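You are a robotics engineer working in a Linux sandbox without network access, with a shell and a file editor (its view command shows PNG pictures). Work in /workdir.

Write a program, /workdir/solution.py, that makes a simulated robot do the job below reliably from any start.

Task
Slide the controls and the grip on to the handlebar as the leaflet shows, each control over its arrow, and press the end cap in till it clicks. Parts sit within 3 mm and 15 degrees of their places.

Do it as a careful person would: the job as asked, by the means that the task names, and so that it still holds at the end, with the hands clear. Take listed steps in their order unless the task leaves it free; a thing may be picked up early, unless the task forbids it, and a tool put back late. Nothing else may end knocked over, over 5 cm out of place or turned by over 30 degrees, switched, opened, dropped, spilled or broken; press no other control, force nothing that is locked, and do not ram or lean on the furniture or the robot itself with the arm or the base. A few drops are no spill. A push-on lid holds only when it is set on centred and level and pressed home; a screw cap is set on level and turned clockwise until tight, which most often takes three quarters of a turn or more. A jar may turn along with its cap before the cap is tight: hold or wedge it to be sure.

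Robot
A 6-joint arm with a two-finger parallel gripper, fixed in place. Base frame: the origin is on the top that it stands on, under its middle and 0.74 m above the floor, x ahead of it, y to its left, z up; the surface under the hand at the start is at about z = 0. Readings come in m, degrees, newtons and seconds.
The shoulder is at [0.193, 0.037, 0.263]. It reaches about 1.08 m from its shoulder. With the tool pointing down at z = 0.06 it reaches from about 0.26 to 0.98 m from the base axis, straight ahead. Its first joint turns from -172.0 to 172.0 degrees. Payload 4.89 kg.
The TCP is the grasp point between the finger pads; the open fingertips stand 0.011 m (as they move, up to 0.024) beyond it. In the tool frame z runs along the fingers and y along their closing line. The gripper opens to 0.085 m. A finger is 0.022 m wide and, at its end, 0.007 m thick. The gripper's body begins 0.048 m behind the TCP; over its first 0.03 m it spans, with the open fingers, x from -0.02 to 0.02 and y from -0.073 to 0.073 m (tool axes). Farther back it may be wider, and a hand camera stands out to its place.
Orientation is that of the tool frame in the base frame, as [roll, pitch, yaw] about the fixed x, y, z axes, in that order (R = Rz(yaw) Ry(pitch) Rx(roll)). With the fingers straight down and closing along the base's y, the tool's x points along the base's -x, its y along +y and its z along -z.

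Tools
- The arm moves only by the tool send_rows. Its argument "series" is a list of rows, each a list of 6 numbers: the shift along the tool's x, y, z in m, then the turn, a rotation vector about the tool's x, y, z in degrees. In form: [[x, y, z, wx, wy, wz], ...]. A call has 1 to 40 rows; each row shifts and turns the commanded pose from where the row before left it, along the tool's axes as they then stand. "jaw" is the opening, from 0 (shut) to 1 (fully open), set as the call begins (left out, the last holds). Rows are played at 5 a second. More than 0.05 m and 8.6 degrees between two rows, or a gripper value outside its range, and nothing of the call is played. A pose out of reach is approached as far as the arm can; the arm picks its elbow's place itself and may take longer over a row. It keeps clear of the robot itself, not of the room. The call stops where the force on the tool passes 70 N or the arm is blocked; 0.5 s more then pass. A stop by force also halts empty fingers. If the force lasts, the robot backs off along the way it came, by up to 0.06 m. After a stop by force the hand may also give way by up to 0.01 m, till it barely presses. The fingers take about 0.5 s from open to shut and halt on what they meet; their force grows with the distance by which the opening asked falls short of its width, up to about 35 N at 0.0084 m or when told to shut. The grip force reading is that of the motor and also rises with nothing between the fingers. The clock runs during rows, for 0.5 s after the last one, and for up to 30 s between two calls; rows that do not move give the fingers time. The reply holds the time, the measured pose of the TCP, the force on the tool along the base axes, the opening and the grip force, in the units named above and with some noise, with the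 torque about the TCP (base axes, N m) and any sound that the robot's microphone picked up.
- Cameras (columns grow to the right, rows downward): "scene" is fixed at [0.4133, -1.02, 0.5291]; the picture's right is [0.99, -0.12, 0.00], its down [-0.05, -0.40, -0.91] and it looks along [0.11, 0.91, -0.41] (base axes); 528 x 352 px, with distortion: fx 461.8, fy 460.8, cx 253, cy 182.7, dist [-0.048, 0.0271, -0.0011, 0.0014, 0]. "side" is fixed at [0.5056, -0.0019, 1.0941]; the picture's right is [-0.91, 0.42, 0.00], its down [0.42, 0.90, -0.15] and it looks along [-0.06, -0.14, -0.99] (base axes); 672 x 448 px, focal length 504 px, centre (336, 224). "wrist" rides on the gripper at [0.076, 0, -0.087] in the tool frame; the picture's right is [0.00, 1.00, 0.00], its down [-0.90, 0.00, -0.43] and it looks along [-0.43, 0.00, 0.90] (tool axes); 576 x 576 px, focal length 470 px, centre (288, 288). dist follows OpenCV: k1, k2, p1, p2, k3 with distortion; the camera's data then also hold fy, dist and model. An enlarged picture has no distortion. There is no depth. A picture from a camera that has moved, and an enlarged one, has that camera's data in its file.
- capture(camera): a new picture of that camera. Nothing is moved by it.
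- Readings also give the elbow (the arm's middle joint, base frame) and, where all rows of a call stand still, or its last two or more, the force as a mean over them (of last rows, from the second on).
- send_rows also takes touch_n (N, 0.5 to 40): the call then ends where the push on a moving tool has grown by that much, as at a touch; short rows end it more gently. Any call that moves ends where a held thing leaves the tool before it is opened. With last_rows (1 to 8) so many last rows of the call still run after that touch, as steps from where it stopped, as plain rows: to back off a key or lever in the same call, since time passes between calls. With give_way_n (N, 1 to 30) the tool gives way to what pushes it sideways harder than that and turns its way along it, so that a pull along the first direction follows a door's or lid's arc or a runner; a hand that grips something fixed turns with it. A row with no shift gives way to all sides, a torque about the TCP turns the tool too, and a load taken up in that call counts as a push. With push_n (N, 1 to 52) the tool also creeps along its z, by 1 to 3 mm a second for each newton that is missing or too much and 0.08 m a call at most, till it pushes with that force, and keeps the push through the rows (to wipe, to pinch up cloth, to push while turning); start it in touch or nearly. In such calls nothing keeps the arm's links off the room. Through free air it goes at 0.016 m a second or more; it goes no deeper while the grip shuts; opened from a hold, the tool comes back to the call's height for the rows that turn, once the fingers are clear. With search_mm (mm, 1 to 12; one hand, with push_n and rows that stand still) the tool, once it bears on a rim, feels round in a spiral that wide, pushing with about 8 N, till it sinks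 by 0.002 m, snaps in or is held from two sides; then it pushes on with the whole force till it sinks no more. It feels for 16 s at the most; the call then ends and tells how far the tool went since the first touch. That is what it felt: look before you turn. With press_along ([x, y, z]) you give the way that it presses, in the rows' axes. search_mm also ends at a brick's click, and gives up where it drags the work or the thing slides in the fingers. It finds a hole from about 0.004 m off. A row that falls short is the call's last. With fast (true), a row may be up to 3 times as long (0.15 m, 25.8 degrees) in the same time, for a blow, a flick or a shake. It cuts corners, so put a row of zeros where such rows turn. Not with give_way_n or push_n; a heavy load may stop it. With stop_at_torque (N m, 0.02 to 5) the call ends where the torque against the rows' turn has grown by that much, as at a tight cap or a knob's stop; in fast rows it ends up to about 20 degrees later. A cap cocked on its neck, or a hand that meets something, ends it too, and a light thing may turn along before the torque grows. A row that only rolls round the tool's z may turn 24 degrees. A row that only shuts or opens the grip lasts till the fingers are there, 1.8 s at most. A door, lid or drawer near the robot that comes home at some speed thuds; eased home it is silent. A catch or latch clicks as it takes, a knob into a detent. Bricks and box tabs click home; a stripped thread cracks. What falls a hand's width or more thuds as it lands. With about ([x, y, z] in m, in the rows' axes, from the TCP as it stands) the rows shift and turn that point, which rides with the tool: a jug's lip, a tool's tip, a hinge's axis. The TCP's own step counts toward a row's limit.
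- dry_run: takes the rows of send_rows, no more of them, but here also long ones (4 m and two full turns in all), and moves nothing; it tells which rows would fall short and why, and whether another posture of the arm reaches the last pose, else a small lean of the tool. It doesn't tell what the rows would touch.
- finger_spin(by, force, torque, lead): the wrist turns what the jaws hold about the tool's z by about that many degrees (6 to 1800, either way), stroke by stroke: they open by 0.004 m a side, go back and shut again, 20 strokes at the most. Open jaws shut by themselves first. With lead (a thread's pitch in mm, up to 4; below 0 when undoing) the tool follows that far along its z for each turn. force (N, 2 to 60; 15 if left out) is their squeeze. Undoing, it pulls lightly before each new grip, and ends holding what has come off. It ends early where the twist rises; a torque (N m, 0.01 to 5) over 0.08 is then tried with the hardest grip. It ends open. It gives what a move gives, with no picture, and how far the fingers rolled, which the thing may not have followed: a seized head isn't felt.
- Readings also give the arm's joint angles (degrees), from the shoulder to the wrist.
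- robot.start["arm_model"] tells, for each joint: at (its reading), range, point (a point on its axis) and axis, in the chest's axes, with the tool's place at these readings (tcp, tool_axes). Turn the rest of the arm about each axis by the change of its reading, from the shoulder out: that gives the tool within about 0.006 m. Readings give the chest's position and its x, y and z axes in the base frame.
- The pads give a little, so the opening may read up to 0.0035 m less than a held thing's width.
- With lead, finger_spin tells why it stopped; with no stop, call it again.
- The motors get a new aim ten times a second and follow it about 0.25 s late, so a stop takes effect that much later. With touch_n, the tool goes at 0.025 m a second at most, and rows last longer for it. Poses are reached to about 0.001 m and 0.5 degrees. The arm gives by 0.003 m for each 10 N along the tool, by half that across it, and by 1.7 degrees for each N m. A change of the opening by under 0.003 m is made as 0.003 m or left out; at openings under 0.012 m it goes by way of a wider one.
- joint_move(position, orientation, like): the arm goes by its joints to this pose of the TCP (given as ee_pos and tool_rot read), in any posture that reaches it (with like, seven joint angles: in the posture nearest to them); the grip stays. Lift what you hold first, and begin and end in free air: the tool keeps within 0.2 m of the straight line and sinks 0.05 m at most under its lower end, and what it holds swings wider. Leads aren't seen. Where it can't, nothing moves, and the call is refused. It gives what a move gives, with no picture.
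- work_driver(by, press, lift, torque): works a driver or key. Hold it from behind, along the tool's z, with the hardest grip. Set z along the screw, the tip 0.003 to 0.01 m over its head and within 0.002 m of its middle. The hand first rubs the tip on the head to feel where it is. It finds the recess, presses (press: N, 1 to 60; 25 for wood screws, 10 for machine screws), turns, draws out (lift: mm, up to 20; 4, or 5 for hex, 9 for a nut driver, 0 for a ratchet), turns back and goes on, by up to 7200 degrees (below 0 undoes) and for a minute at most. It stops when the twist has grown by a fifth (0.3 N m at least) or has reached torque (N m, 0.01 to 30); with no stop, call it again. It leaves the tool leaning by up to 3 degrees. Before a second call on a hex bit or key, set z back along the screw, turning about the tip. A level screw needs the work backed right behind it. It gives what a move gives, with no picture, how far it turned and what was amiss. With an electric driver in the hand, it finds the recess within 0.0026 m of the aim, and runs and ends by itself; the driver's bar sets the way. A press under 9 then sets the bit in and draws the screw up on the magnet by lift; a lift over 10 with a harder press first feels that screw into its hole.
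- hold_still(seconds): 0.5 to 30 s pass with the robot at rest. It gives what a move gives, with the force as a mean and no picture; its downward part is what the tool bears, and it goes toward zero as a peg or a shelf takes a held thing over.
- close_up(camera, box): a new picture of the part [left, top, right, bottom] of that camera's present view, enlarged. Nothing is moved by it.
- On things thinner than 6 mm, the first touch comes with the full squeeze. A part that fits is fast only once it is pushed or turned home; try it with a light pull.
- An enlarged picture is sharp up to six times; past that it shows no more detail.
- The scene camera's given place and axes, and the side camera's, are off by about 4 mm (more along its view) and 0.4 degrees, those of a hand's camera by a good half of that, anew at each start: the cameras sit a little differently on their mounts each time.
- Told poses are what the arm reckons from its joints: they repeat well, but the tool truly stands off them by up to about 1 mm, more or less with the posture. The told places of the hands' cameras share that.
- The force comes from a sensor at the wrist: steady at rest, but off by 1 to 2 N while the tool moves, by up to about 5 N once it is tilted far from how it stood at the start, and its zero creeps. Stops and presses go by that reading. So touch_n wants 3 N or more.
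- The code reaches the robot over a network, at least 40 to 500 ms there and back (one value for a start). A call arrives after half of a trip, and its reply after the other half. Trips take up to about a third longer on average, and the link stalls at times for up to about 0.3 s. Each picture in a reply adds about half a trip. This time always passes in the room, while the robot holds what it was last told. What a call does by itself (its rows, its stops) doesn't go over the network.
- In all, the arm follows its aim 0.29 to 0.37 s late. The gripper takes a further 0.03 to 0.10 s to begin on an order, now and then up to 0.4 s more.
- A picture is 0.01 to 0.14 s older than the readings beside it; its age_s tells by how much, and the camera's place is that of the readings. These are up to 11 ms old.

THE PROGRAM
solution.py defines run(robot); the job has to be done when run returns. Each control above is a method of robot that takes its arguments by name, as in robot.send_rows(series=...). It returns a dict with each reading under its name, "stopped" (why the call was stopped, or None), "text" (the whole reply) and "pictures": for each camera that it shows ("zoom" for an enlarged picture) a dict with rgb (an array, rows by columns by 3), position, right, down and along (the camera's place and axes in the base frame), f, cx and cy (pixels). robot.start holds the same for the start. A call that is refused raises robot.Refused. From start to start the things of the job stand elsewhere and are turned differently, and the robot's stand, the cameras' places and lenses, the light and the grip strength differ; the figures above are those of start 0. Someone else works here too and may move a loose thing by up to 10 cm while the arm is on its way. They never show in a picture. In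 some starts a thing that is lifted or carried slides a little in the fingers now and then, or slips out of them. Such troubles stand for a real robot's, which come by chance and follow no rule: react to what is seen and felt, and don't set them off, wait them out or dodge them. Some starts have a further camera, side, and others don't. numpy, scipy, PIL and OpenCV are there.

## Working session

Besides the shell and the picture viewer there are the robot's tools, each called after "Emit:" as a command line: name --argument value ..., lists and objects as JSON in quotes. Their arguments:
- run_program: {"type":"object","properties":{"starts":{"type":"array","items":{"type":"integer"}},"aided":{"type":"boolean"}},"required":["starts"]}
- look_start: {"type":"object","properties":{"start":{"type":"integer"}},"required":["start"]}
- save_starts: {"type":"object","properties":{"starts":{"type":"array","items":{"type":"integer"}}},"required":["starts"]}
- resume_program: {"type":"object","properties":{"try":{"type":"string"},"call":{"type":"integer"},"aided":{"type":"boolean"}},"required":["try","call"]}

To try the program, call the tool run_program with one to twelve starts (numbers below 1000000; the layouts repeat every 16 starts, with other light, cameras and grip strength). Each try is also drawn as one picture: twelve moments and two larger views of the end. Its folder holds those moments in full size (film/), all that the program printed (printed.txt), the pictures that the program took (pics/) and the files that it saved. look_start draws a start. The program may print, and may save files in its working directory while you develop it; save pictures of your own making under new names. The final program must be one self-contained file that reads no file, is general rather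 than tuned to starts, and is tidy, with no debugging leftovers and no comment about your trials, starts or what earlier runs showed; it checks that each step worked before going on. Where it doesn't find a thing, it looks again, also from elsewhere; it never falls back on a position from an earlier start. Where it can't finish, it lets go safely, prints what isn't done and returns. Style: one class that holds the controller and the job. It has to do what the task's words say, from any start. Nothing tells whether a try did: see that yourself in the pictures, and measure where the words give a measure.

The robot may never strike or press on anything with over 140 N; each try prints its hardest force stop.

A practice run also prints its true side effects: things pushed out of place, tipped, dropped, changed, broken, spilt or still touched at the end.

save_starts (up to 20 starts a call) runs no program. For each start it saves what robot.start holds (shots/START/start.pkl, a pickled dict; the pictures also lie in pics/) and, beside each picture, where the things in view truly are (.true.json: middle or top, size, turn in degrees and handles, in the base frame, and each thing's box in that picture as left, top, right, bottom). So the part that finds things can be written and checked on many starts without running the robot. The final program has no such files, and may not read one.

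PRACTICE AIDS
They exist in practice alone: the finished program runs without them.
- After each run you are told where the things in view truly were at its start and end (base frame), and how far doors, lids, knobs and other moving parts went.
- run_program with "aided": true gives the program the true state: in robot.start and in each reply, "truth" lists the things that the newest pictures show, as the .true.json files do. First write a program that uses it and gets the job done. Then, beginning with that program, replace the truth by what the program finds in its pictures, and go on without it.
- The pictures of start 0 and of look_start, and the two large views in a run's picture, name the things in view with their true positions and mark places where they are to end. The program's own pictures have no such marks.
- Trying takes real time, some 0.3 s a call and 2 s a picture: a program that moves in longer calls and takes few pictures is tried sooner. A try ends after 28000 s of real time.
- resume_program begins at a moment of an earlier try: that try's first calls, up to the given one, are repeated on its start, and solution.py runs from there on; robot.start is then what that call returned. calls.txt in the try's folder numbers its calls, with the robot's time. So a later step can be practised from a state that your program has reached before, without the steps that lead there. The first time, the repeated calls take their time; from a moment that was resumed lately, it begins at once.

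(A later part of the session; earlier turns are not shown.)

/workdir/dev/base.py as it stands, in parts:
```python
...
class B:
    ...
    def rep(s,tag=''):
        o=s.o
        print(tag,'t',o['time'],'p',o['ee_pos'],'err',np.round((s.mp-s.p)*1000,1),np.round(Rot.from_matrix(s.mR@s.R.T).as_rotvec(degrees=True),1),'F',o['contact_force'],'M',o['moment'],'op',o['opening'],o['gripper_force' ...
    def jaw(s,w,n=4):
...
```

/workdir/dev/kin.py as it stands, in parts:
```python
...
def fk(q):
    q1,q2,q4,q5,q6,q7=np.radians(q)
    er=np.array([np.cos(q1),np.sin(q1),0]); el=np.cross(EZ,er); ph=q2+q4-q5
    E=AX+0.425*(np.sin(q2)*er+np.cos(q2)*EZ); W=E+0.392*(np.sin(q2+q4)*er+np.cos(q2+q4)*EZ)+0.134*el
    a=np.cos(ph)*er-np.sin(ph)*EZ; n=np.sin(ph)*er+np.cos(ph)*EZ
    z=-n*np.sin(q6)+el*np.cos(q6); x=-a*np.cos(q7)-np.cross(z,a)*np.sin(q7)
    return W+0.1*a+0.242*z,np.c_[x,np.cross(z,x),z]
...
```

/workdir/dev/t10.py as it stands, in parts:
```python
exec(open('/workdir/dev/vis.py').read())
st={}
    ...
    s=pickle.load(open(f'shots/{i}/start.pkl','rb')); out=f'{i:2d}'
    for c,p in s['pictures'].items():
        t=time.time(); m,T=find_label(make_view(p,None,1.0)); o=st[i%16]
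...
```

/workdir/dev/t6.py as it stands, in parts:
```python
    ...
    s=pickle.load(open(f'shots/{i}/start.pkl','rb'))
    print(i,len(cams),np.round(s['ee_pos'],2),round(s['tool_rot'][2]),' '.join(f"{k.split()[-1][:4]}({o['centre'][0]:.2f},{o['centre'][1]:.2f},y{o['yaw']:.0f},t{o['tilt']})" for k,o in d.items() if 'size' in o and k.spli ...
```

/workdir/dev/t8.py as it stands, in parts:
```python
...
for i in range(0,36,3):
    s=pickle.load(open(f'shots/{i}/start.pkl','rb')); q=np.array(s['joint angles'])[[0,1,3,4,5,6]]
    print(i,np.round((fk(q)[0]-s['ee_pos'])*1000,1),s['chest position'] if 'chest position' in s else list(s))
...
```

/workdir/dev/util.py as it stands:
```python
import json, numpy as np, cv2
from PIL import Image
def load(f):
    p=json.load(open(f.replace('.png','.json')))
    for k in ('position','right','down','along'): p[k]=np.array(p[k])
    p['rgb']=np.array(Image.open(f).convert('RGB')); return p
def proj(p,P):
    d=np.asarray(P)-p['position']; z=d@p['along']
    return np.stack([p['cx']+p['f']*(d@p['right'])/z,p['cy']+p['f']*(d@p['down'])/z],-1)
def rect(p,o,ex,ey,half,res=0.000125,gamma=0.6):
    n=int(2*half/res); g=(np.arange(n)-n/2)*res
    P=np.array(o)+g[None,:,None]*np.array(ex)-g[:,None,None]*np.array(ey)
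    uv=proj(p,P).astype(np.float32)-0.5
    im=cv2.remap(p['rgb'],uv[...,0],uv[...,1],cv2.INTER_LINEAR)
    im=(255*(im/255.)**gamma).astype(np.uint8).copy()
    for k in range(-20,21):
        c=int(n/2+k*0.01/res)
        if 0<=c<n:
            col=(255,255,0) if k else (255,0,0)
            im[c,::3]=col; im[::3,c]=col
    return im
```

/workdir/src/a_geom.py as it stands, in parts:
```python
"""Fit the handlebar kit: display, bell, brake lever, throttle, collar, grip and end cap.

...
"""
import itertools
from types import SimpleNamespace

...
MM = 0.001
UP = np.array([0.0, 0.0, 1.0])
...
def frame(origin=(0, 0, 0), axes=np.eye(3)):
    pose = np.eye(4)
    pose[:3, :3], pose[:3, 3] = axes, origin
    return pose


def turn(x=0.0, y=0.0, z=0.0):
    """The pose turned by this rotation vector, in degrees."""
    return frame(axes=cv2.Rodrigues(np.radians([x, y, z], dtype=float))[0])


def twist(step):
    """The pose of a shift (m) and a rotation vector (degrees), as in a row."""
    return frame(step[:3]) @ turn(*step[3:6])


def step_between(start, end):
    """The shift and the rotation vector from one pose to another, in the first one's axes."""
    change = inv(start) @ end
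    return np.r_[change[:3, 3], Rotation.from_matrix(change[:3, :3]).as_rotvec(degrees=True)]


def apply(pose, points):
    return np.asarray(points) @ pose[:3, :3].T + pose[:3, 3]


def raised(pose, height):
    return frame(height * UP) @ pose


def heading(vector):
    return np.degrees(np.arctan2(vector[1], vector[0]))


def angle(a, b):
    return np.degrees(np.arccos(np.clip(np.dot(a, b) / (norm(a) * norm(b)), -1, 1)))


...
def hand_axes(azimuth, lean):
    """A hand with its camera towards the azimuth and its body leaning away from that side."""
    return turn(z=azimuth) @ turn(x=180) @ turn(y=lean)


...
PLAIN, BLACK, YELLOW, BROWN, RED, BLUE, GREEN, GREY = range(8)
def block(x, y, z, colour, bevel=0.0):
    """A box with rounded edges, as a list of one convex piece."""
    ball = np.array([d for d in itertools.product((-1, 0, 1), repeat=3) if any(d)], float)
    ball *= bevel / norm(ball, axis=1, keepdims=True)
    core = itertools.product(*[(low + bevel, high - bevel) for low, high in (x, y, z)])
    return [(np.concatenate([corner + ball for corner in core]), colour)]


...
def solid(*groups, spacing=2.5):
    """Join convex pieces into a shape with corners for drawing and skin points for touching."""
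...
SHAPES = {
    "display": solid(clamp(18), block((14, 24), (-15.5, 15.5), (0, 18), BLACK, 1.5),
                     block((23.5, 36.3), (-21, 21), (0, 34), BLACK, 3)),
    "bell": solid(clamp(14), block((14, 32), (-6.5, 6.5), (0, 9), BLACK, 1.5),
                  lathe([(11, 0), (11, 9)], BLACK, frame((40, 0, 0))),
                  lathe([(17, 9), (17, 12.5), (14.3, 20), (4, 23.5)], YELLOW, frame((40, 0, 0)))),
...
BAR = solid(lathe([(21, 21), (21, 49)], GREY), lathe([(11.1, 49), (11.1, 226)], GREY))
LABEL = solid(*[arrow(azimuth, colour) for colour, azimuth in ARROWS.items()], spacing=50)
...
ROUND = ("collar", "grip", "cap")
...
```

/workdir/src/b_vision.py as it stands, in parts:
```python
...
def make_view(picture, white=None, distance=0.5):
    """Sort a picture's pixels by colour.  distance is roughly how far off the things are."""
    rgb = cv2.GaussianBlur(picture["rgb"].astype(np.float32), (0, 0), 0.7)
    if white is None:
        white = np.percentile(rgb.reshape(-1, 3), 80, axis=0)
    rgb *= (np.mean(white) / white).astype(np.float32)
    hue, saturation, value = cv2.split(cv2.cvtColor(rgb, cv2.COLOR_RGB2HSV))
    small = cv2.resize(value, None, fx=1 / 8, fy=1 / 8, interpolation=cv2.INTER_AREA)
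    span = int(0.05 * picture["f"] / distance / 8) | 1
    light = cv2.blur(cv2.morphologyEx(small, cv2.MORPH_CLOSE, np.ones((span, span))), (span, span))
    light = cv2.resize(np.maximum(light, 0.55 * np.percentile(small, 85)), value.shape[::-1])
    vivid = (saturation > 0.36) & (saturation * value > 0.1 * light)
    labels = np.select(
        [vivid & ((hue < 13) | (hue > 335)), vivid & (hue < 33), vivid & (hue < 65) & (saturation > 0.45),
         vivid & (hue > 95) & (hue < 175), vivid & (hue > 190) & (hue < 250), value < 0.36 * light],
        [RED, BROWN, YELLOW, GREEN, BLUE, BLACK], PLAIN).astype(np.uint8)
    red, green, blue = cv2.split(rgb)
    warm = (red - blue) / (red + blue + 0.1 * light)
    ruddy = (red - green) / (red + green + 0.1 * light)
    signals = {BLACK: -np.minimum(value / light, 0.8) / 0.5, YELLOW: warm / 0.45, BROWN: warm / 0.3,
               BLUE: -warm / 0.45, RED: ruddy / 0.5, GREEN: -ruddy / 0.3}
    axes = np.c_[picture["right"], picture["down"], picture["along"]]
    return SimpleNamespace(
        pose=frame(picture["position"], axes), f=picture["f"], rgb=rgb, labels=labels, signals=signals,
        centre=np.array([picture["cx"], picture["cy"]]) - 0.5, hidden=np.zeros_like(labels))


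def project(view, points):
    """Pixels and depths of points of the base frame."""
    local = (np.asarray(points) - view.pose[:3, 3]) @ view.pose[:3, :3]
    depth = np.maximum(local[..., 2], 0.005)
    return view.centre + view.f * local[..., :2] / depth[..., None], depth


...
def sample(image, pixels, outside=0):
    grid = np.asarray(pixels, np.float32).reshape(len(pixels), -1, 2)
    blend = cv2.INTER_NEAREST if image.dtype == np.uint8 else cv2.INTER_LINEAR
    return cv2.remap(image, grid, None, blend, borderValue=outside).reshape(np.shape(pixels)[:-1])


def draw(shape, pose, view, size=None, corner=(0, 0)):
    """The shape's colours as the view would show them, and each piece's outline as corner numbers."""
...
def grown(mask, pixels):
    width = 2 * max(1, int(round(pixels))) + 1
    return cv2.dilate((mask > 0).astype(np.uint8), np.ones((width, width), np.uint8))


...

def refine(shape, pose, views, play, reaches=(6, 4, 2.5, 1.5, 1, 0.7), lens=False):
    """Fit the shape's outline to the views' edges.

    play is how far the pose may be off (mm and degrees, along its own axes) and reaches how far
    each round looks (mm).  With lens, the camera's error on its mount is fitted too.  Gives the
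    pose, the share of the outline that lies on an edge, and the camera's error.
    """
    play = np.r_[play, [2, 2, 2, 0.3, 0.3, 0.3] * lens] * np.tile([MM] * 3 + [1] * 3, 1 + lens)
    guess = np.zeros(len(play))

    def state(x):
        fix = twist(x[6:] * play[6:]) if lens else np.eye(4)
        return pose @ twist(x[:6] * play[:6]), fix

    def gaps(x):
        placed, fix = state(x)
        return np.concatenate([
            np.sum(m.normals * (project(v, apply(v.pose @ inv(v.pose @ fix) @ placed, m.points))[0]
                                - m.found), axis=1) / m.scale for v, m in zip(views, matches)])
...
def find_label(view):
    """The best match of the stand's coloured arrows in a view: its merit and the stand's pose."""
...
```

```bash
cd /workdir; python3 - <<'E'
p='src/b_vision.py'; s=open(p).read()
s=s.replace('''def refine(shape, pose, views, play, reaches=(6, 4, 2.5, 1.5, 1, 0.7), lens=False):''','''def refine(shape, pose, views, play, reaches=(6, 4, 2.5, 1.5, 1, 0.7), axes=np.eye(3), lens=False):''')
s=s.replace("(mm and degrees, along its own axes)","(mm and degrees, along the axes)")
s=s.replace('''    guess = np.zeros(len(play))
''','''    guess = np.zeros(len(play))
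    pivot = frame(apply(pose, shape.middle), axes)
''').replace("return pose @ twist(x[:6] * play[:6]), fix","return pivot @ twist(x[:6] * play[:6]) @ inv(pivot) @ pose, fix")
open(p,'w').write(s)
p='src/a_geom.py'; s=open(p).read()
s=s.replace("import itertools\n","import functools\nimport itertools\n")
open(p,'w').write(s)
E
cat > src/c_arm.py <<'E'


# ----------------------------------------------------------------------------- arm and hand

SHOULDER = np.array([0.06, 0.0, 0.263])
UPPER_ARM, FOREARM, WRIST_SIDE, WRIST_LINK, HAND_LENGTH = 0.425, 0.392, 0.134, 0.1, 0.242
JOINT_RANGE = np.array([[-167, 167], [-92, 109], [14, 158], [-63, 270], [12, 168], [-171, 171]])
OPEN = 0.085
CAMERA_SLANT = 25.5


def arm_at(joints):
    """The tool's pose at these joint angles, and balls (x, y, z, radius) that cover the arm."""
    swivel, lift, bend, pitch, side, roll = np.radians(joints)
    out = np.array([np.cos(swivel), np.sin(swivel), 0])
    left = np.array([-out[1], out[0], 0])
    elbow = SHOULDER + UPPER_ARM * (np.sin(lift) * out + np.cos(lift) * UP)
    forward = np.sin(lift + bend) * out + np.cos(lift + bend) * UP
    wrist = elbow + FOREARM * forward
    slope = lift + bend - pitch
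    link = np.cos(slope) * out - np.sin(slope) * UP
    normal = np.sin(slope) * out + np.cos(slope) * UP
    z = np.cos(side) * left - np.sin(side) * normal
    across = np.sin(side) * left + np.cos(side) * normal
    x = -np.cos(roll) * link + np.sin(roll) * across
    y = np.cos(roll) * across + np.sin(roll) * link
    knee = wrist + WRIST_SIDE * left
    palm = knee + WRIST_LINK * link
    limbs = [(elbow + 0.138 * left, (SHOULDER + elbow) / 2 + 0.138 * left, 0.068, 4),
             (elbow, wrist + 0.02 * forward, 0.066, 10), (wrist, knee, 0.062, 4),
             (knee - 0.02 * link, palm - 0.02 * z, 0.058, 4), (palm, palm + 0.11 * z, 0.048, 5)]
    balls = np.concatenate([np.linspace([*a, r], [*b, r], n) for a, b, r, n in limbs])
    return frame(palm + HAND_LENGTH * z, np.c_[x, y, z]), balls


def joints_for(tool):
    """The joint angles, elbow up, that put the tool at this pose; None if it is out of reach."""
    x, z = tool[:3, 0], tool[:3, 2]
    palm = tool[:3, 3] - HAND_LENGTH * z - SHOULDER
    if norm(palm[:2]) < 0.2:
        return None
    swivel = np.arctan2(palm[1], palm[0]) - np.arcsin(WRIST_SIDE / norm(palm[:2]))
    out = np.array([np.cos(swivel), np.sin(swivel), 0])
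    left = np.array([-out[1], out[0], 0])
    side = np.arccos(np.clip(z @ left, -1, 1))
    slope = np.arctan2(-z @ out, -z[2])
    link = np.cos(slope) * out - np.sin(slope) * UP
    roll = np.arctan2(-x @ np.cross(z, link), -x @ link)
    wrist = palm - WRIST_LINK * link
    cosine = ((wrist @ out) ** 2 + wrist[2] ** 2 - UPPER_ARM ** 2 - FOREARM ** 2) / (2 * UPPER_ARM * FOREARM)
    if abs(cosine) >= 1:
        return None
    bend = np.arccos(cosine)
    lift = np.arctan2(wrist @ out, wrist[2]) - np.arctan2(FOREARM * np.sin(bend), UPPER_ARM + FOREARM * cosine)
    joints = np.degrees([swivel, lift, bend, lift + bend - slope, side, roll])
    return joints if np.all((joints > JOINT_RANGE[:, 0]) & (joints < JOINT_RANGE[:, 1])) else None


def fingertip(opening):
    """How far the fingertips stand beyond the TCP."""
    return (24 - 0.925 * (57.15 - np.sqrt(57.15 ** 2 - (opening / MM / 2 - 5) ** 2))) * MM


@functools.lru_cache(maxsize=None)
def hand_at(opening):
    """Boxes that cover the hand, points on them, and the fingers alone as points and as a shape."""
    gap, tip = opening / MM / 2, fingertip(opening) / MM
    finger = np.array([[(-11, 11), (gap, gap + 7), (tip - 37.5, tip)],
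                       [(-10, 10), (gap + 7, gap + 14), (tip - 37.5, tip - 7)],
                       [(-15, 15), (gap + 2, gap + 26), (tip - 55, tip - 37.5)]])
    mirrored = finger.copy()
    mirrored[:, 1] = -finger[:, 1, ::-1]
    knuckle = 63 + gap / 4
    boxes = np.concatenate([finger, mirrored, [
        [(-20, 20), (-knuckle, knuckle), (-95, tip - 70)], [(-20, 20), (-gap - 34, gap + 34), (-60, tip - 55)],
        [(-38, 38), (-38, 38), (-130, -88)], [(-56, -30), (-19, 19), (-120, -80)],
        [(35, 65), (-8, 8), (-125, -98)], [(62, 90), (-16, 16), (-115, -80)], [(62, 100), (-16, 16), (-115, -92)]]])

    def edges(chosen, count):
        corners = np.array([list(itertools.product(*box)) for box in chosen]) * MM
        pairs = [(i, i | bit) for i in range(8) for bit in (1, 2, 4) if not i & bit]
        return np.concatenate([np.linspace(corners[:, i], corners[:, j], count).reshape(-1, 3) for i, j in pairs])

    tips = np.unique(edges(boxes[[0, 1, 3, 4]], 5), axis=0)
    tips = tips[tips[:, 2] > (tip - 20) * MM]
    return SimpleNamespace(
        boxes=boxes * MM, tips=tips, points=np.r_[tips, np.unique(edges(boxes, 3), axis=0)],
        shape=solid(*[block(*box, GREY) for box in boxes[:8]], spacing=200))


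def box_gaps(points, boxes):
    """Each point's distance from the nearest of the boxes, below zero inside one."""
    beyond = np.maximum(boxes[:, :, 0] - points[:, None], points[:, None] - boxes[:, :, 1])
    outside = np.sqrt(np.sum(np.maximum(beyond, 0) ** 2, axis=2))
    return np.min(outside + np.minimum(beyond.max(axis=2), 0), axis=1)


# Table, board, back wall and side wall in the kit's frame; the stand's plate in its own; the
# leaflet leaning behind the board; the robot's pedestal and mast in the base frame.
BENCH = np.array([[(-2, 2), (-2, 2), (-1, 0)], [(-0.3115, 0.3115), (-0.1315, 0.1115), (-1, 0.009)],
                  [(-2, 2), (0.33, 1), (0, 2)], [(0.6, 1), (-2, 2), (0, 2)], [(-1, -0.55), (-0.02, 1), (0, 0.13)]])
PLATE = np.array([[(-0.074, 0.074), (-0.074, 0.074), (-1, 0.021)]])
LEAFLET = np.array([[(-0.55, -0.02), (0, 0.4), (-0.1, 0.335)]])
LEAFLET_POSE = frame((0, 0.128, 0)) @ turn(x=-34)
PEDESTAL = np.array([[(-0.13, 0.16), (-0.23, 0.135), (0, 0.105)], [(-0.13, -0.04), (-0.225, -0.135), (0, 2)],
                     [(-0.03, 0.15), (-0.09, 0.09), (0, 0.34)]])


# ----------------------------------------------------------------------------------- grasps

def pinch(centre, closing, width, *contact):
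    """Two opposite places on a part: their middle, the closing line, and where the pads bear (mm)."""
    line = np.concatenate([np.linspace(a, b, 21) for a, b in zip(contact[::2], contact[1::2])])
    return SimpleNamespace(centre=np.array(centre) * MM, closing=np.array(closing, float),
                           width=width * MM, contact=line * MM)


def round_pinches(width, low, high, centre, azimuths=(0,)):
    return [pinch((0, 0, centre), turn(z=a)[:3, 1], width, (0, 0, low), (0, 0, high)) for a in azimuths]


ASKEW = (0, -20, 20, -38, 38)
PINCHES = {
    "display": [pinch((30, 0, 21), (0, 1, 0), 42, (27, 0, 3), (27, 0, 31), (33, 0, 3), (33, 0, 31))]
    + round_pinches(30.6, 0, 18, 9),
    "bell": round_pinches(30.6, 0, 14, 7, ASKEW),
    "lever": round_pinches(30.6, 0, 20, 10, ASKEW)
    + [pinch((55, 0, 62), (1, 0, 0.11), 9, (55, -5, 50), (55, 5, 74))],
    "throttle": round_pinches(38.6, 0, 22, 11, ASKEW),
    "collar": round_pinches(34.6, 0, 10, 5),
    "grip": round_pinches(32, 0, 90, 76) + round_pinches(31, 0, 90, 45),
    "cap": round_pinches(32, 17, 23, 22),
}


@functools.lru_cache(maxsize=None)
def grasps(name):
    """(pinch, the tool's pose in the part's frame) for the ways in which the hand fits round a part."""
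    found = []
    for where in PINCHES[name]:
        y = where.closing / norm(where.closing)
        x = np.cross(y, -UP) / norm(np.cross(y, -UP))
        hand = hand_at(round(where.width + 0.003, 4))
        for side, lean in itertools.product((0, 180), np.arange(-180, 180, 7.5)):
            if side and name in ROUND:
                continue
            tool = frame(where.centre, np.c_[x, y, np.cross(x, y)]) @ turn(z=side) @ turn(y=lean)
            tool = tool @ frame((0, 0, 0.0095 - fingertip(where.width)))
            if abs(lean) < 70:
                lowest = 0.018 if name == "cap" else 0.002
                tool = raised(tool, max(0, lowest - apply(tool, hand.tips)[:, 2].min()))
            if box_gaps(apply(inv(tool), SHAPES[name].skin), hand.boxes).min() > 0.7 * MM:
                found.append((where, tool))
    return found


def bearing(where, tool):
    """How long a stretch of the part (mm) the pads bear on, with the tool at this pose on it."""
    x, _, z = apply(inv(tool), where.contact).T
    covered = where.contact[(np.abs(x) < 0.0105) & (z < fingertip(where.width) - 0.5 * MM) & (z > -0.014)]
    return norm(np.ptp(covered, axis=0)) / MM if len(covered) else 0.0


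def twins(name, pose):
    """The poses that can't be told from this one."""
    if name not in ROUND:
        return [pose]
    up = pose[2, :3]
    if norm(up[:2]) > 0.05:
        pose = pose @ turn(z=heading(up))
    ends = [pose]
    if name != "cap":
        ends.append(pose @ frame(2 * SHAPES[name].middle * UP) @ turn(y=180))
    return [end @ turn(z=yaw) for end in ends for yaw in range(0, 360, 30)]
E
cat > src/d_job.py <<'E'


# -------------------------------------------------------------------------------------- job

ORDER = ("display", "bell", "lever", "throttle", "collar", "grip", "cap")
# Each part's place on the bar: the height of its lower end, and the arrow that it points along.
SEATS = {"display": (49, 270), "bell": (67, 180), "lever": (81, 90), "throttle": (101, 0),
         "collar": (123, 0), "grip": (133, 0), "cap": (209, 0)}
STILL = [0.0] * 6


class HandlebarFitter:
    """Finds the kit with the cameras and fits its parts one by one.

    A step that doesn't work out raises RuntimeError; the part is then put down and looked for anew.
    """

    def __init__(self, robot):
        self.robot = robot
        self.read(robot.start)
        camera = robot.start["pictures"]["wrist"]
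        self.lens = inv(self.tool) @ make_view(camera).pose
        self.focal, self.pixels = camera["f"], camera["rgb"].shape[0]
        self.lens_fix = np.eye(4)
        self.white = None
        self.jaw = OPEN
        self.kit = self.stand = None
        self.loose, self.fitted = {}, {}
        self.held = None

    # ---- moving

    def read(self, reply):
        self.reply = reply
        self.tool = frame(reply["ee_pos"], Rotation.from_euler("xyz", reply["tool_rot"], degrees=True).as_matrix())
        self.joints = np.array(reply["joint angles"])[[0, 1, 3, 4, 5, 6]]
        self.force = np.array(reply["contact_force"])

    def send(self, rows, **options):
        """Play rows; gives why they were stopped, if they were."""
        for first in range(0, len(rows), 40):
            self.read(self.robot.send_rows(series=[[float(v) for v in row] for row in rows[first:first + 40]],
                                           **options))
            if self.reply["stopped"]:
                return self.reply["stopped"]
        return None

    def slide(self, goal, stride=0.02, **options):
        """Go straight to a pose; gives why the move was stopped, if it was."""
        change = step_between(self.tool, goal)
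        count = int(max(norm(change[:3]) / stride, norm(change[3:]) / 6)) + 1
        poses = [self.tool @ twist(change * k / count) for k in range(count + 1)]
        return self.send([step_between(a, b) for a, b in zip(poses, poses[1:])], **options)

    def settle(self, goal):
        """Go straight to a pose and trim what is left over."""
        for _ in range(4):
            if self.slide(goal, 0.012):
                raise RuntimeError("the hand met something")
            left = step_between(self.tool, goal)
            if norm(left[:3]) < 0.4 * MM and norm(left[3:]) < 0.3:
                return

    def set_jaw(self, opening):
        self.jaw = round(min(opening, OPEN), 3)
        self.send([STILL] * 4, jaw=self.jaw / OPEN)

    def travel(self, goal):
        """Go to a pose by a way that keeps clear of everything known."""
        way = self.route(self.joints, joints_for(goal))
        if way is None:
            raise RuntimeError("there is no free way for the arm")
        rows, last = [], self.tool
        for start, end in zip(way, way[1:]):
            for count in itertools.count(1):
                poses = [arm_at(joints)[0] for joints in np.linspace(start, end, count + 1)[1:]]
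                steps = np.array([step_between(a, b) for a, b in zip([last] + poses, poses)])
                if norm(steps[:, :3], axis=1).max() < 0.04 and norm(steps[:, 3:], axis=1).max() < 8:
                    break
            rows += [*steps, STILL]
            last = poses[-1]
        stopped = self.send(rows)
        if stopped or norm(step_between(self.tool, goal)[:3]) > 0.006:
            raise RuntimeError(f"the arm didn't arrive ({stopped})")

    # ---- keeping clear

    def things(self, without=None, close=None):
        """Points on the bar and the parts, with the room to leave round each.  close is (name, pose)."""
        sets = [(apply(self.stand, BAR.skin), 0)]
        sets += [(apply(pose, SHAPES[n].skin), 0) for n, pose in self.fitted.items() if n != without]
        sets += [(apply(pose, SHAPES[n].skin), 0.004) for n, pose in self.loose.items() if n != without]
        if close:
            sets.append((apply(close[1], SHAPES[close[0]].skin), 0))
        points = np.concatenate([p for p, _ in sets])
        return SimpleNamespace(points=points, tree=cKDTree(points),
                               room=np.concatenate([np.full(len(p), room) for p, room in sets]))

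    def floor(self, points, spread=0.0):
        """The height of the table, the board or the stand's plate under the points."""
        level = np.zeros(np.shape(points)[:-1])
        for pose, box in ((self.kit, BENCH[1]), (self.stand, PLATE[0])):
            local = apply(inv(pose), points)[..., :2]
            level = np.where(np.all((local > box[:2, 0] - spread) & (local < box[:2, 1] + spread), axis=-1),
                             box[2, 1], level)
        return level

    def room_gaps(self, points):
        return np.min([box_gaps(apply(inv(pose), points), boxes) for pose, boxes in (
            (self.kit, BENCH), (self.stand, PLATE), (self.kit @ LEAFLET_POSE, LEAFLET), (np.eye(4), PEDESTAL))], axis=0)

    def clearance(self, joints, opening, things, load=None):
        """The least gap between the arm, the hand or its load and anything else."""
        if joints is None:
            return -1.0
        tool, balls = arm_at(joints)
        hand = hand_at(round(opening, 3))
        local = apply(inv(tool), things.points)
        near = np.all((local > (-0.08, -0.1, -0.15)) & (local < (0.125, 0.1, 0.05)), axis=1)
        gaps = [0.025, self.room_gaps(apply(tool, hand.points)).min(),
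                np.min(self.room_gaps(balls[:, :3]) - balls[:, 3]),
                np.min(things.tree.query(balls[:, :3], distance_upper_bound=0.1)[0] - balls[:, 3]),
                np.min(box_gaps(local[near], hand.boxes) - things.room[near], initial=1),
                np.min(box_gaps(apply(inv(tool), balls[:13, :3]), hand.boxes) - balls[:13, 3])]
        if load is not None:
            carried = apply(tool, load)
            gaps += [self.room_gaps(carried).min(), things.tree.query(carried, distance_upper_bound=0.03)[0].min()]
        return min(gaps)

    def free_line(self, start, end, opening, things, margin=1.4 * MM):
        """Whether the hand can go straight from one pose to another."""
        change = step_between(start, end)
        return all(self.clearance(joints_for(start @ twist(change * k)), opening, things) > margin
                   for k in np.linspace(0, 1, int(norm(change[:3]) / 0.012) + 2))

    def load(self):
        return apply(self.held.pose, SHAPES[self.held.name].skin[::6]) if self.held else None

    def route(self, start, goal):
        """Joint angles to pass through: straight there, or with the arm lifted on the way."""
        if goal is None:
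            return None
        things, load = self.things(), self.load()
        opening = self.held.width if self.held else self.jaw

        def gap(joints):
            inside = np.all((joints > JOINT_RANGE[:, 0] - 2) & (joints < JOINT_RANGE[:, 1] + 2))
            return self.clearance(joints if inside else None, opening, things, load)

        ends = [(joints, gap(joints) - MM) for joints in (start, goal)]

        @functools.lru_cache(maxsize=None)
        def free(a, b):
            for joints in np.linspace(a, b, int(np.max(np.abs(np.subtract(b, a)) * (1, 1, 1, 0.4, 0.4, 0.2)) / 1.2) + 2):
                wanted = min(0.018, *(least + 0.001 * np.abs(joints - end).max() for end, least in ends))
                if gap(joints) < wanted:
                    return False
            return True

        lifts = [np.array([0, -a, b, b - a, 0, 0]) for a, b in
                 ((0, 0), (8, 0), (16, 0), (10, -14), (26, 0), (20, -25), (36, 0), (30, 25), (45, 10))]
        ways = [[start, start + a, goal + b, goal] for a, b in itertools.product(lifts, repeat=2)]
        ways.sort(key=lambda way: np.abs(np.diff(way, axis=0) * (1, 1, 1, 0.6, 0.6, 0.6)).max(axis=1).sum())
        middle = (start + goal) / 2
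        chance = np.random.default_rng(0)
        ways += [[start, start + lifts[k % 3], middle + chance.normal((0, -25, 0, -25, 0, 0), (15, 15, 20, 25, 20, 40)),
                  goal + lifts[k // 3 % 3], goal] for k in range(45)]
        for way in ways:
            way = [tuple(joints) for k, joints in enumerate(way) if k == 0 or np.any(joints != way[k - 1])]
            if all(gap(np.array(joints)) > 0.01 for joints in way[1:-1]) and all(map(free, way, way[1:])):
                return way
        return None

    # ---- looking

    def aim(self, point, distance, azimuth, slant):
        """The tool's pose that looks at a point from this azimuth, slant degrees off the vertical."""
        camera = hand_axes(azimuth, CAMERA_SLANT - slant) @ self.lens
        camera[:3, 3] = point - distance * camera[:3, 2]
        return camera @ inv(self.lens)

    def look_from(self, point, distance, slant, avoid=(), prefer=None, without=None):
        """Bring the camera to a free place with a free view of the point; gives the azimuth taken."""
        things, others = self.things(), self.things(without)
        options = []
        for azimuth, (further, steeper) in itertools.product(range(0, 360, 15), ((0, 0), (0.05, 0.15), (0.12, 0.4))):
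            tool = self.aim(point, distance + further, azimuth, slant * (1 - steeper))
            joints = joints_for(tool)
            if joints is None:
                continue
            sight = np.linspace(point, (tool @ self.lens)[:3, 3], 24)[4:]
            cost = np.abs((joints - self.joints) * (1, 1, 1, 0.6, 0.6, 0.5)).max() + 900 * further
            cost += 8000 * max(0, 0.03 - others.tree.query(sight)[0].min()) + 200 * (self.room_gaps(sight).min() < 0.005)
            cost += sum(3 * max(0, 85 - abs((azimuth - used + 180) % 360 - 180)) for used in avoid)
            if prefer is not None:
                cost += 3 * abs((azimuth - prefer + 180) % 360 - 180)
            options.append((cost, azimuth, tool, joints))
        for _, azimuth, tool, joints in sorted(options, key=lambda option: option[0]):
            if self.clearance(joints, self.jaw, things) > 0.02 and self.route(self.joints, joints):
                self.travel(tool)
                return azimuth
        raise RuntimeError("the camera can't get a view")

    def picture(self, point=None, size=None):
        """A view by the hand's camera, enlarged to this size round a point if one is given."""
        if point is None:
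            picture, distance = self.robot.capture(camera="wrist")["pictures"]["wrist"], self.tool[2, 3] + 0.1
        else:
            local = apply(inv(self.tool @ self.lens), point)
            distance = local[2]
            half = int(np.clip(self.focal * size / distance / 2, self.pixels / 12, self.pixels / 2))
            u, v = np.clip(self.pixels / 2 + self.focal * local[:2] / distance, half, self.pixels - half).astype(int)
            box = [int(edge) for edge in (u - half, v - half, u + half, v + half)]
            picture = self.robot.close_up(camera="wrist", box=box)["pictures"]["zoom"]
        view = make_view(picture, self.white, distance)
        view.pose = view.pose @ self.lens_fix
        view.tool = view.pose @ inv(self.lens)
        fingers = hand_at(round(float(self.reply["opening"]), 3)).shape
        view.fingers = view.hidden = grown(draw(fingers, view.tool, view)[0], 0.004 * view.f)
        return view

    def mask(self, view, without=None):
        """Mark what the fingers, the stand, the leaflet and the other parts cover in a view."""
        view.hidden = view.fingers.copy()
        others = [(SHAPES[n], pose) for n, pose in {**self.loose, **self.fitted}.items() if n != without]
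        for shape, pose in [(BAR, self.stand)] + others:
            if apply(inv(view.pose) @ pose, shape.corners)[:, 2].min() > 0.01:
                view.hidden |= grown(draw(shape, pose, view)[0], 0.006 * view.f)
        return view

    # ---- finding the stand

    def glimpses(self):
        """Views in which the stand may show, the cheapest first."""
        for picture in self.robot.start["pictures"].values():
            yield make_view(picture, distance=1.0)
        for camera, picture in self.robot.start["pictures"].items():
            if camera != "wrist":
                height, width = picture["rgb"].shape[:2]
                white = np.percentile(picture["rgb"].reshape(-1, 3), 80, axis=0)
                tiles = sorted(itertools.product((-1.5, -0.5, 0.5, 1.5), repeat=2), key=norm)
                for x, y in [(0, 0)] + tiles:
                    box = [int(size * (0.5 + 0.21 * at + 0.17 * side))
                           for side in (-1, 1) for size, at in ((width, x), (height, y))]
                    yield make_view(self.robot.close_up(camera=camera, box=box)["pictures"]["zoom"], white, 1.0)
        outward = self.tool[:3, 3] * (1, 1, 0) / norm(self.tool[:2, 3])
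        self.slide(raised(self.tool, 0.5 - self.tool[2, 3]), 0.03)
        for azimuth in range(-150, 151, 50):
            self.slide(frame(0.42 * outward + 0.5 * UP) @ hand_axes(heading(outward) + 160 + azimuth, 0), 0.03)
            yield self.picture()

    def find_stand(self):
        """Find the stand, then fit its label from several sides; that also trues the hand's camera."""
        for view in self.glimpses():
            merit, self.stand = find_label(view)
            if merit > 0.6:
                break
        else:
            raise RuntimeError("the stand isn't to be seen")
        self.kit = self.stand
        label = apply(self.stand, (0, 0, 0.021))
        self.look_from(label + self.stand[:3, :3] @ (0.05, 0.05, 0), 0.5, 0)
        view = self.picture()
        merit, stand = find_label(view)
        if merit < 0.55:
            raise RuntimeError("the stand isn't where it seemed to be")
        self.kit = self.stand = refine(LABEL, stand, [self.mask(view)], (5, 5, 0.1, 0.1, 0.1, 5), (8, 5, 3, 2))[0]
        blank = apply(self.stand, [(x, y, 0.021) for x in (-0.05, 0.05) for y in (-0.05, 0.05)])
        self.white = np.median(sample(view.raw, project(view, blank)[0]), axis=0)
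        self.survey(view)
        views, used = [], []
        for slant in (12, 30, 30, 12):
            used.append(self.look_from(apply(self.stand, (0, 0, 0.021)), 0.33, slant, used))
            views.append(self.mask(self.picture(apply(self.stand, (0, 0, 0.021)), 0.22)))
        stand, share, self.lens_fix = refine(LABEL, self.stand, views, (5, 5, 0.2, 0.03, 0.03, 5), lens=True)
        if share < 0.5:
            raise RuntimeError("the stand's label can't be made out")
        self.lens = self.lens @ self.lens_fix
        self.kit = self.stand = frame(stand[:3, 3] * (1, 1, 0)) @ turn(z=heading(stand[:3, 0]))
E
python3 - <<'E'
p='/workdir/src/b_vision.py'; s=open(p).read()
s=s.replace("rgb=rgb, labels=labels, signals=signals,","raw=picture[\"rgb\"], labels=labels, signals=signals,")
s=s.replace('''borderValue=outside).reshape(np.shape(pixels)[:-1])''','''borderValue=outside).reshape(np.shape(pixels)[:-1] + image.shape[2:])''')
open(p,'w').write(s)
p='/workdir/dev/vis.py'; s=open(p).read()
s=s.replace("v.rgb","v.raw")
open(p,'w').write(s)
E
cat > dev/t11.py <<'E'
exec(open('/workdir/dev/vis.py').read())
exec(open('/workdir/dev/kin.py').read().split('def jgo')[0])
r=np.random.default_rng(0)
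for k in range(5):
    q=r.uniform([-90,0,40,20,40,-170],[90,60,130,150,140,170]); T,b=arm_at(q); p,R=fk(q)
    print(np.abs(T[:3,3]-p).max(),np.abs(T[:3,:3]-R).max(),None if joints_for(T) is None else np.abs(joints_for(T)-q).max())
for n in ORDER:
    t=time.time(); g=grasps(n); print(n,len(SHAPES[n].skin),len(g),round(time.time()-t,2),[(round(heading(-T[:3,2])),round(angle(T[:3,2],-UP)*np.sign(T[2,0])),round(bearing(w,T))) for w,T in g if angle(T[:3,2],-UP)<66 and T[2,0]>-0.01 and w is PINCHES[n][0]])
print(len(hand_at(0.05).points),len(hand_at(0.05).tips))
E
python3 dev/t11.py
```

```text
0.0 2.220446049250313e-16 2.4868995751603507e-14
0.0 1.1102230246251565e-16 2.842170943040401e-14
0.0 1.1102230246251565e-16 1.4210854715202004e-14
0.0 2.220446049250313e-16 2.842170943040401e-14
0.0 1.1102230246251565e-16 7.105427357601002e-15
display 1833 144 0.33 [(-180, 0, 19), (0, 7, 19), (0, 15, 20), (0, 23, 20), (0, 30, 22), (0, 38, 23), (0, 45, 22), (0, 52, 20), (0, 60, 23), (-180, 0, 19), (-180, 7, 19), (-180, 15, 20), (-180, 23, 20), (-180, 30, 22), (-180, 38, 23), (-180, 45, 22), (-180, 52, 20), (-180, 60, 23)]
bell 1455 282 0.65 [(-180, 0, 11), (0, 7, 10), (0, 15, 9), (0, 23, 8), (0, 30, 8), (0, 38, 9), (0, 45, 10), (0, 52, 10), (-180, 0, 11), (-180, 7, 10), (-180, 15, 9), (-180, 23, 8), (-180, 30, 8), (-180, 38, 9), (-180, 45, 10), (-180, 52, 10), (-180, 60, 10)]
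lever 2253 222 1.17 [(-180, 23, 15), (-180, 30, 14), (-180, 38, 15), (-180, 45, 16), (-180, 52, 16), (-180, 60, 15)]
throttle 2162 364 0.93 [(-180, 0, 20), (0, 7, 18), (0, 15, 18), (0, 23, 16), (0, 30, 16), (0, 38, 16), (0, 45, 18), (0, 52, 19), (0, 60, 18), (-180, 0, 20), (-180, 7, 18), (-180, 15, 18), (-180, 23, 16), (-180, 30, 16), (-180, 38, 16), (-180, 45, 18), (-180, 52, 19), (-180, 60, 18)]
collar 640 48 0.03 [(-180, 0, 8), (0, 7, 6), (0, 15, 6), (0, 23, 5), (0, 30, 4), (0, 38, 5), (0, 45, 6), (0, 52, 6), (0, 60, 6)]
grip 2164 65 0.19 [(-180, 0, 22), (0, 7, 22), (0, 15, 22), (0, 23, 22), (0, 30, 22), (0, 38, 22), (0, 45, 22), (0, 52, 23), (0, 60, 18)]
cap 567 48 0.03 [(-180, 0, 4), (0, 7, 3), (0, 15, 2), (0, 23, 2), (0, 30, 2), (0, 38, 2), (0, 45, 3), (0, 52, 4), (0, 60, 3)]
343 88
```

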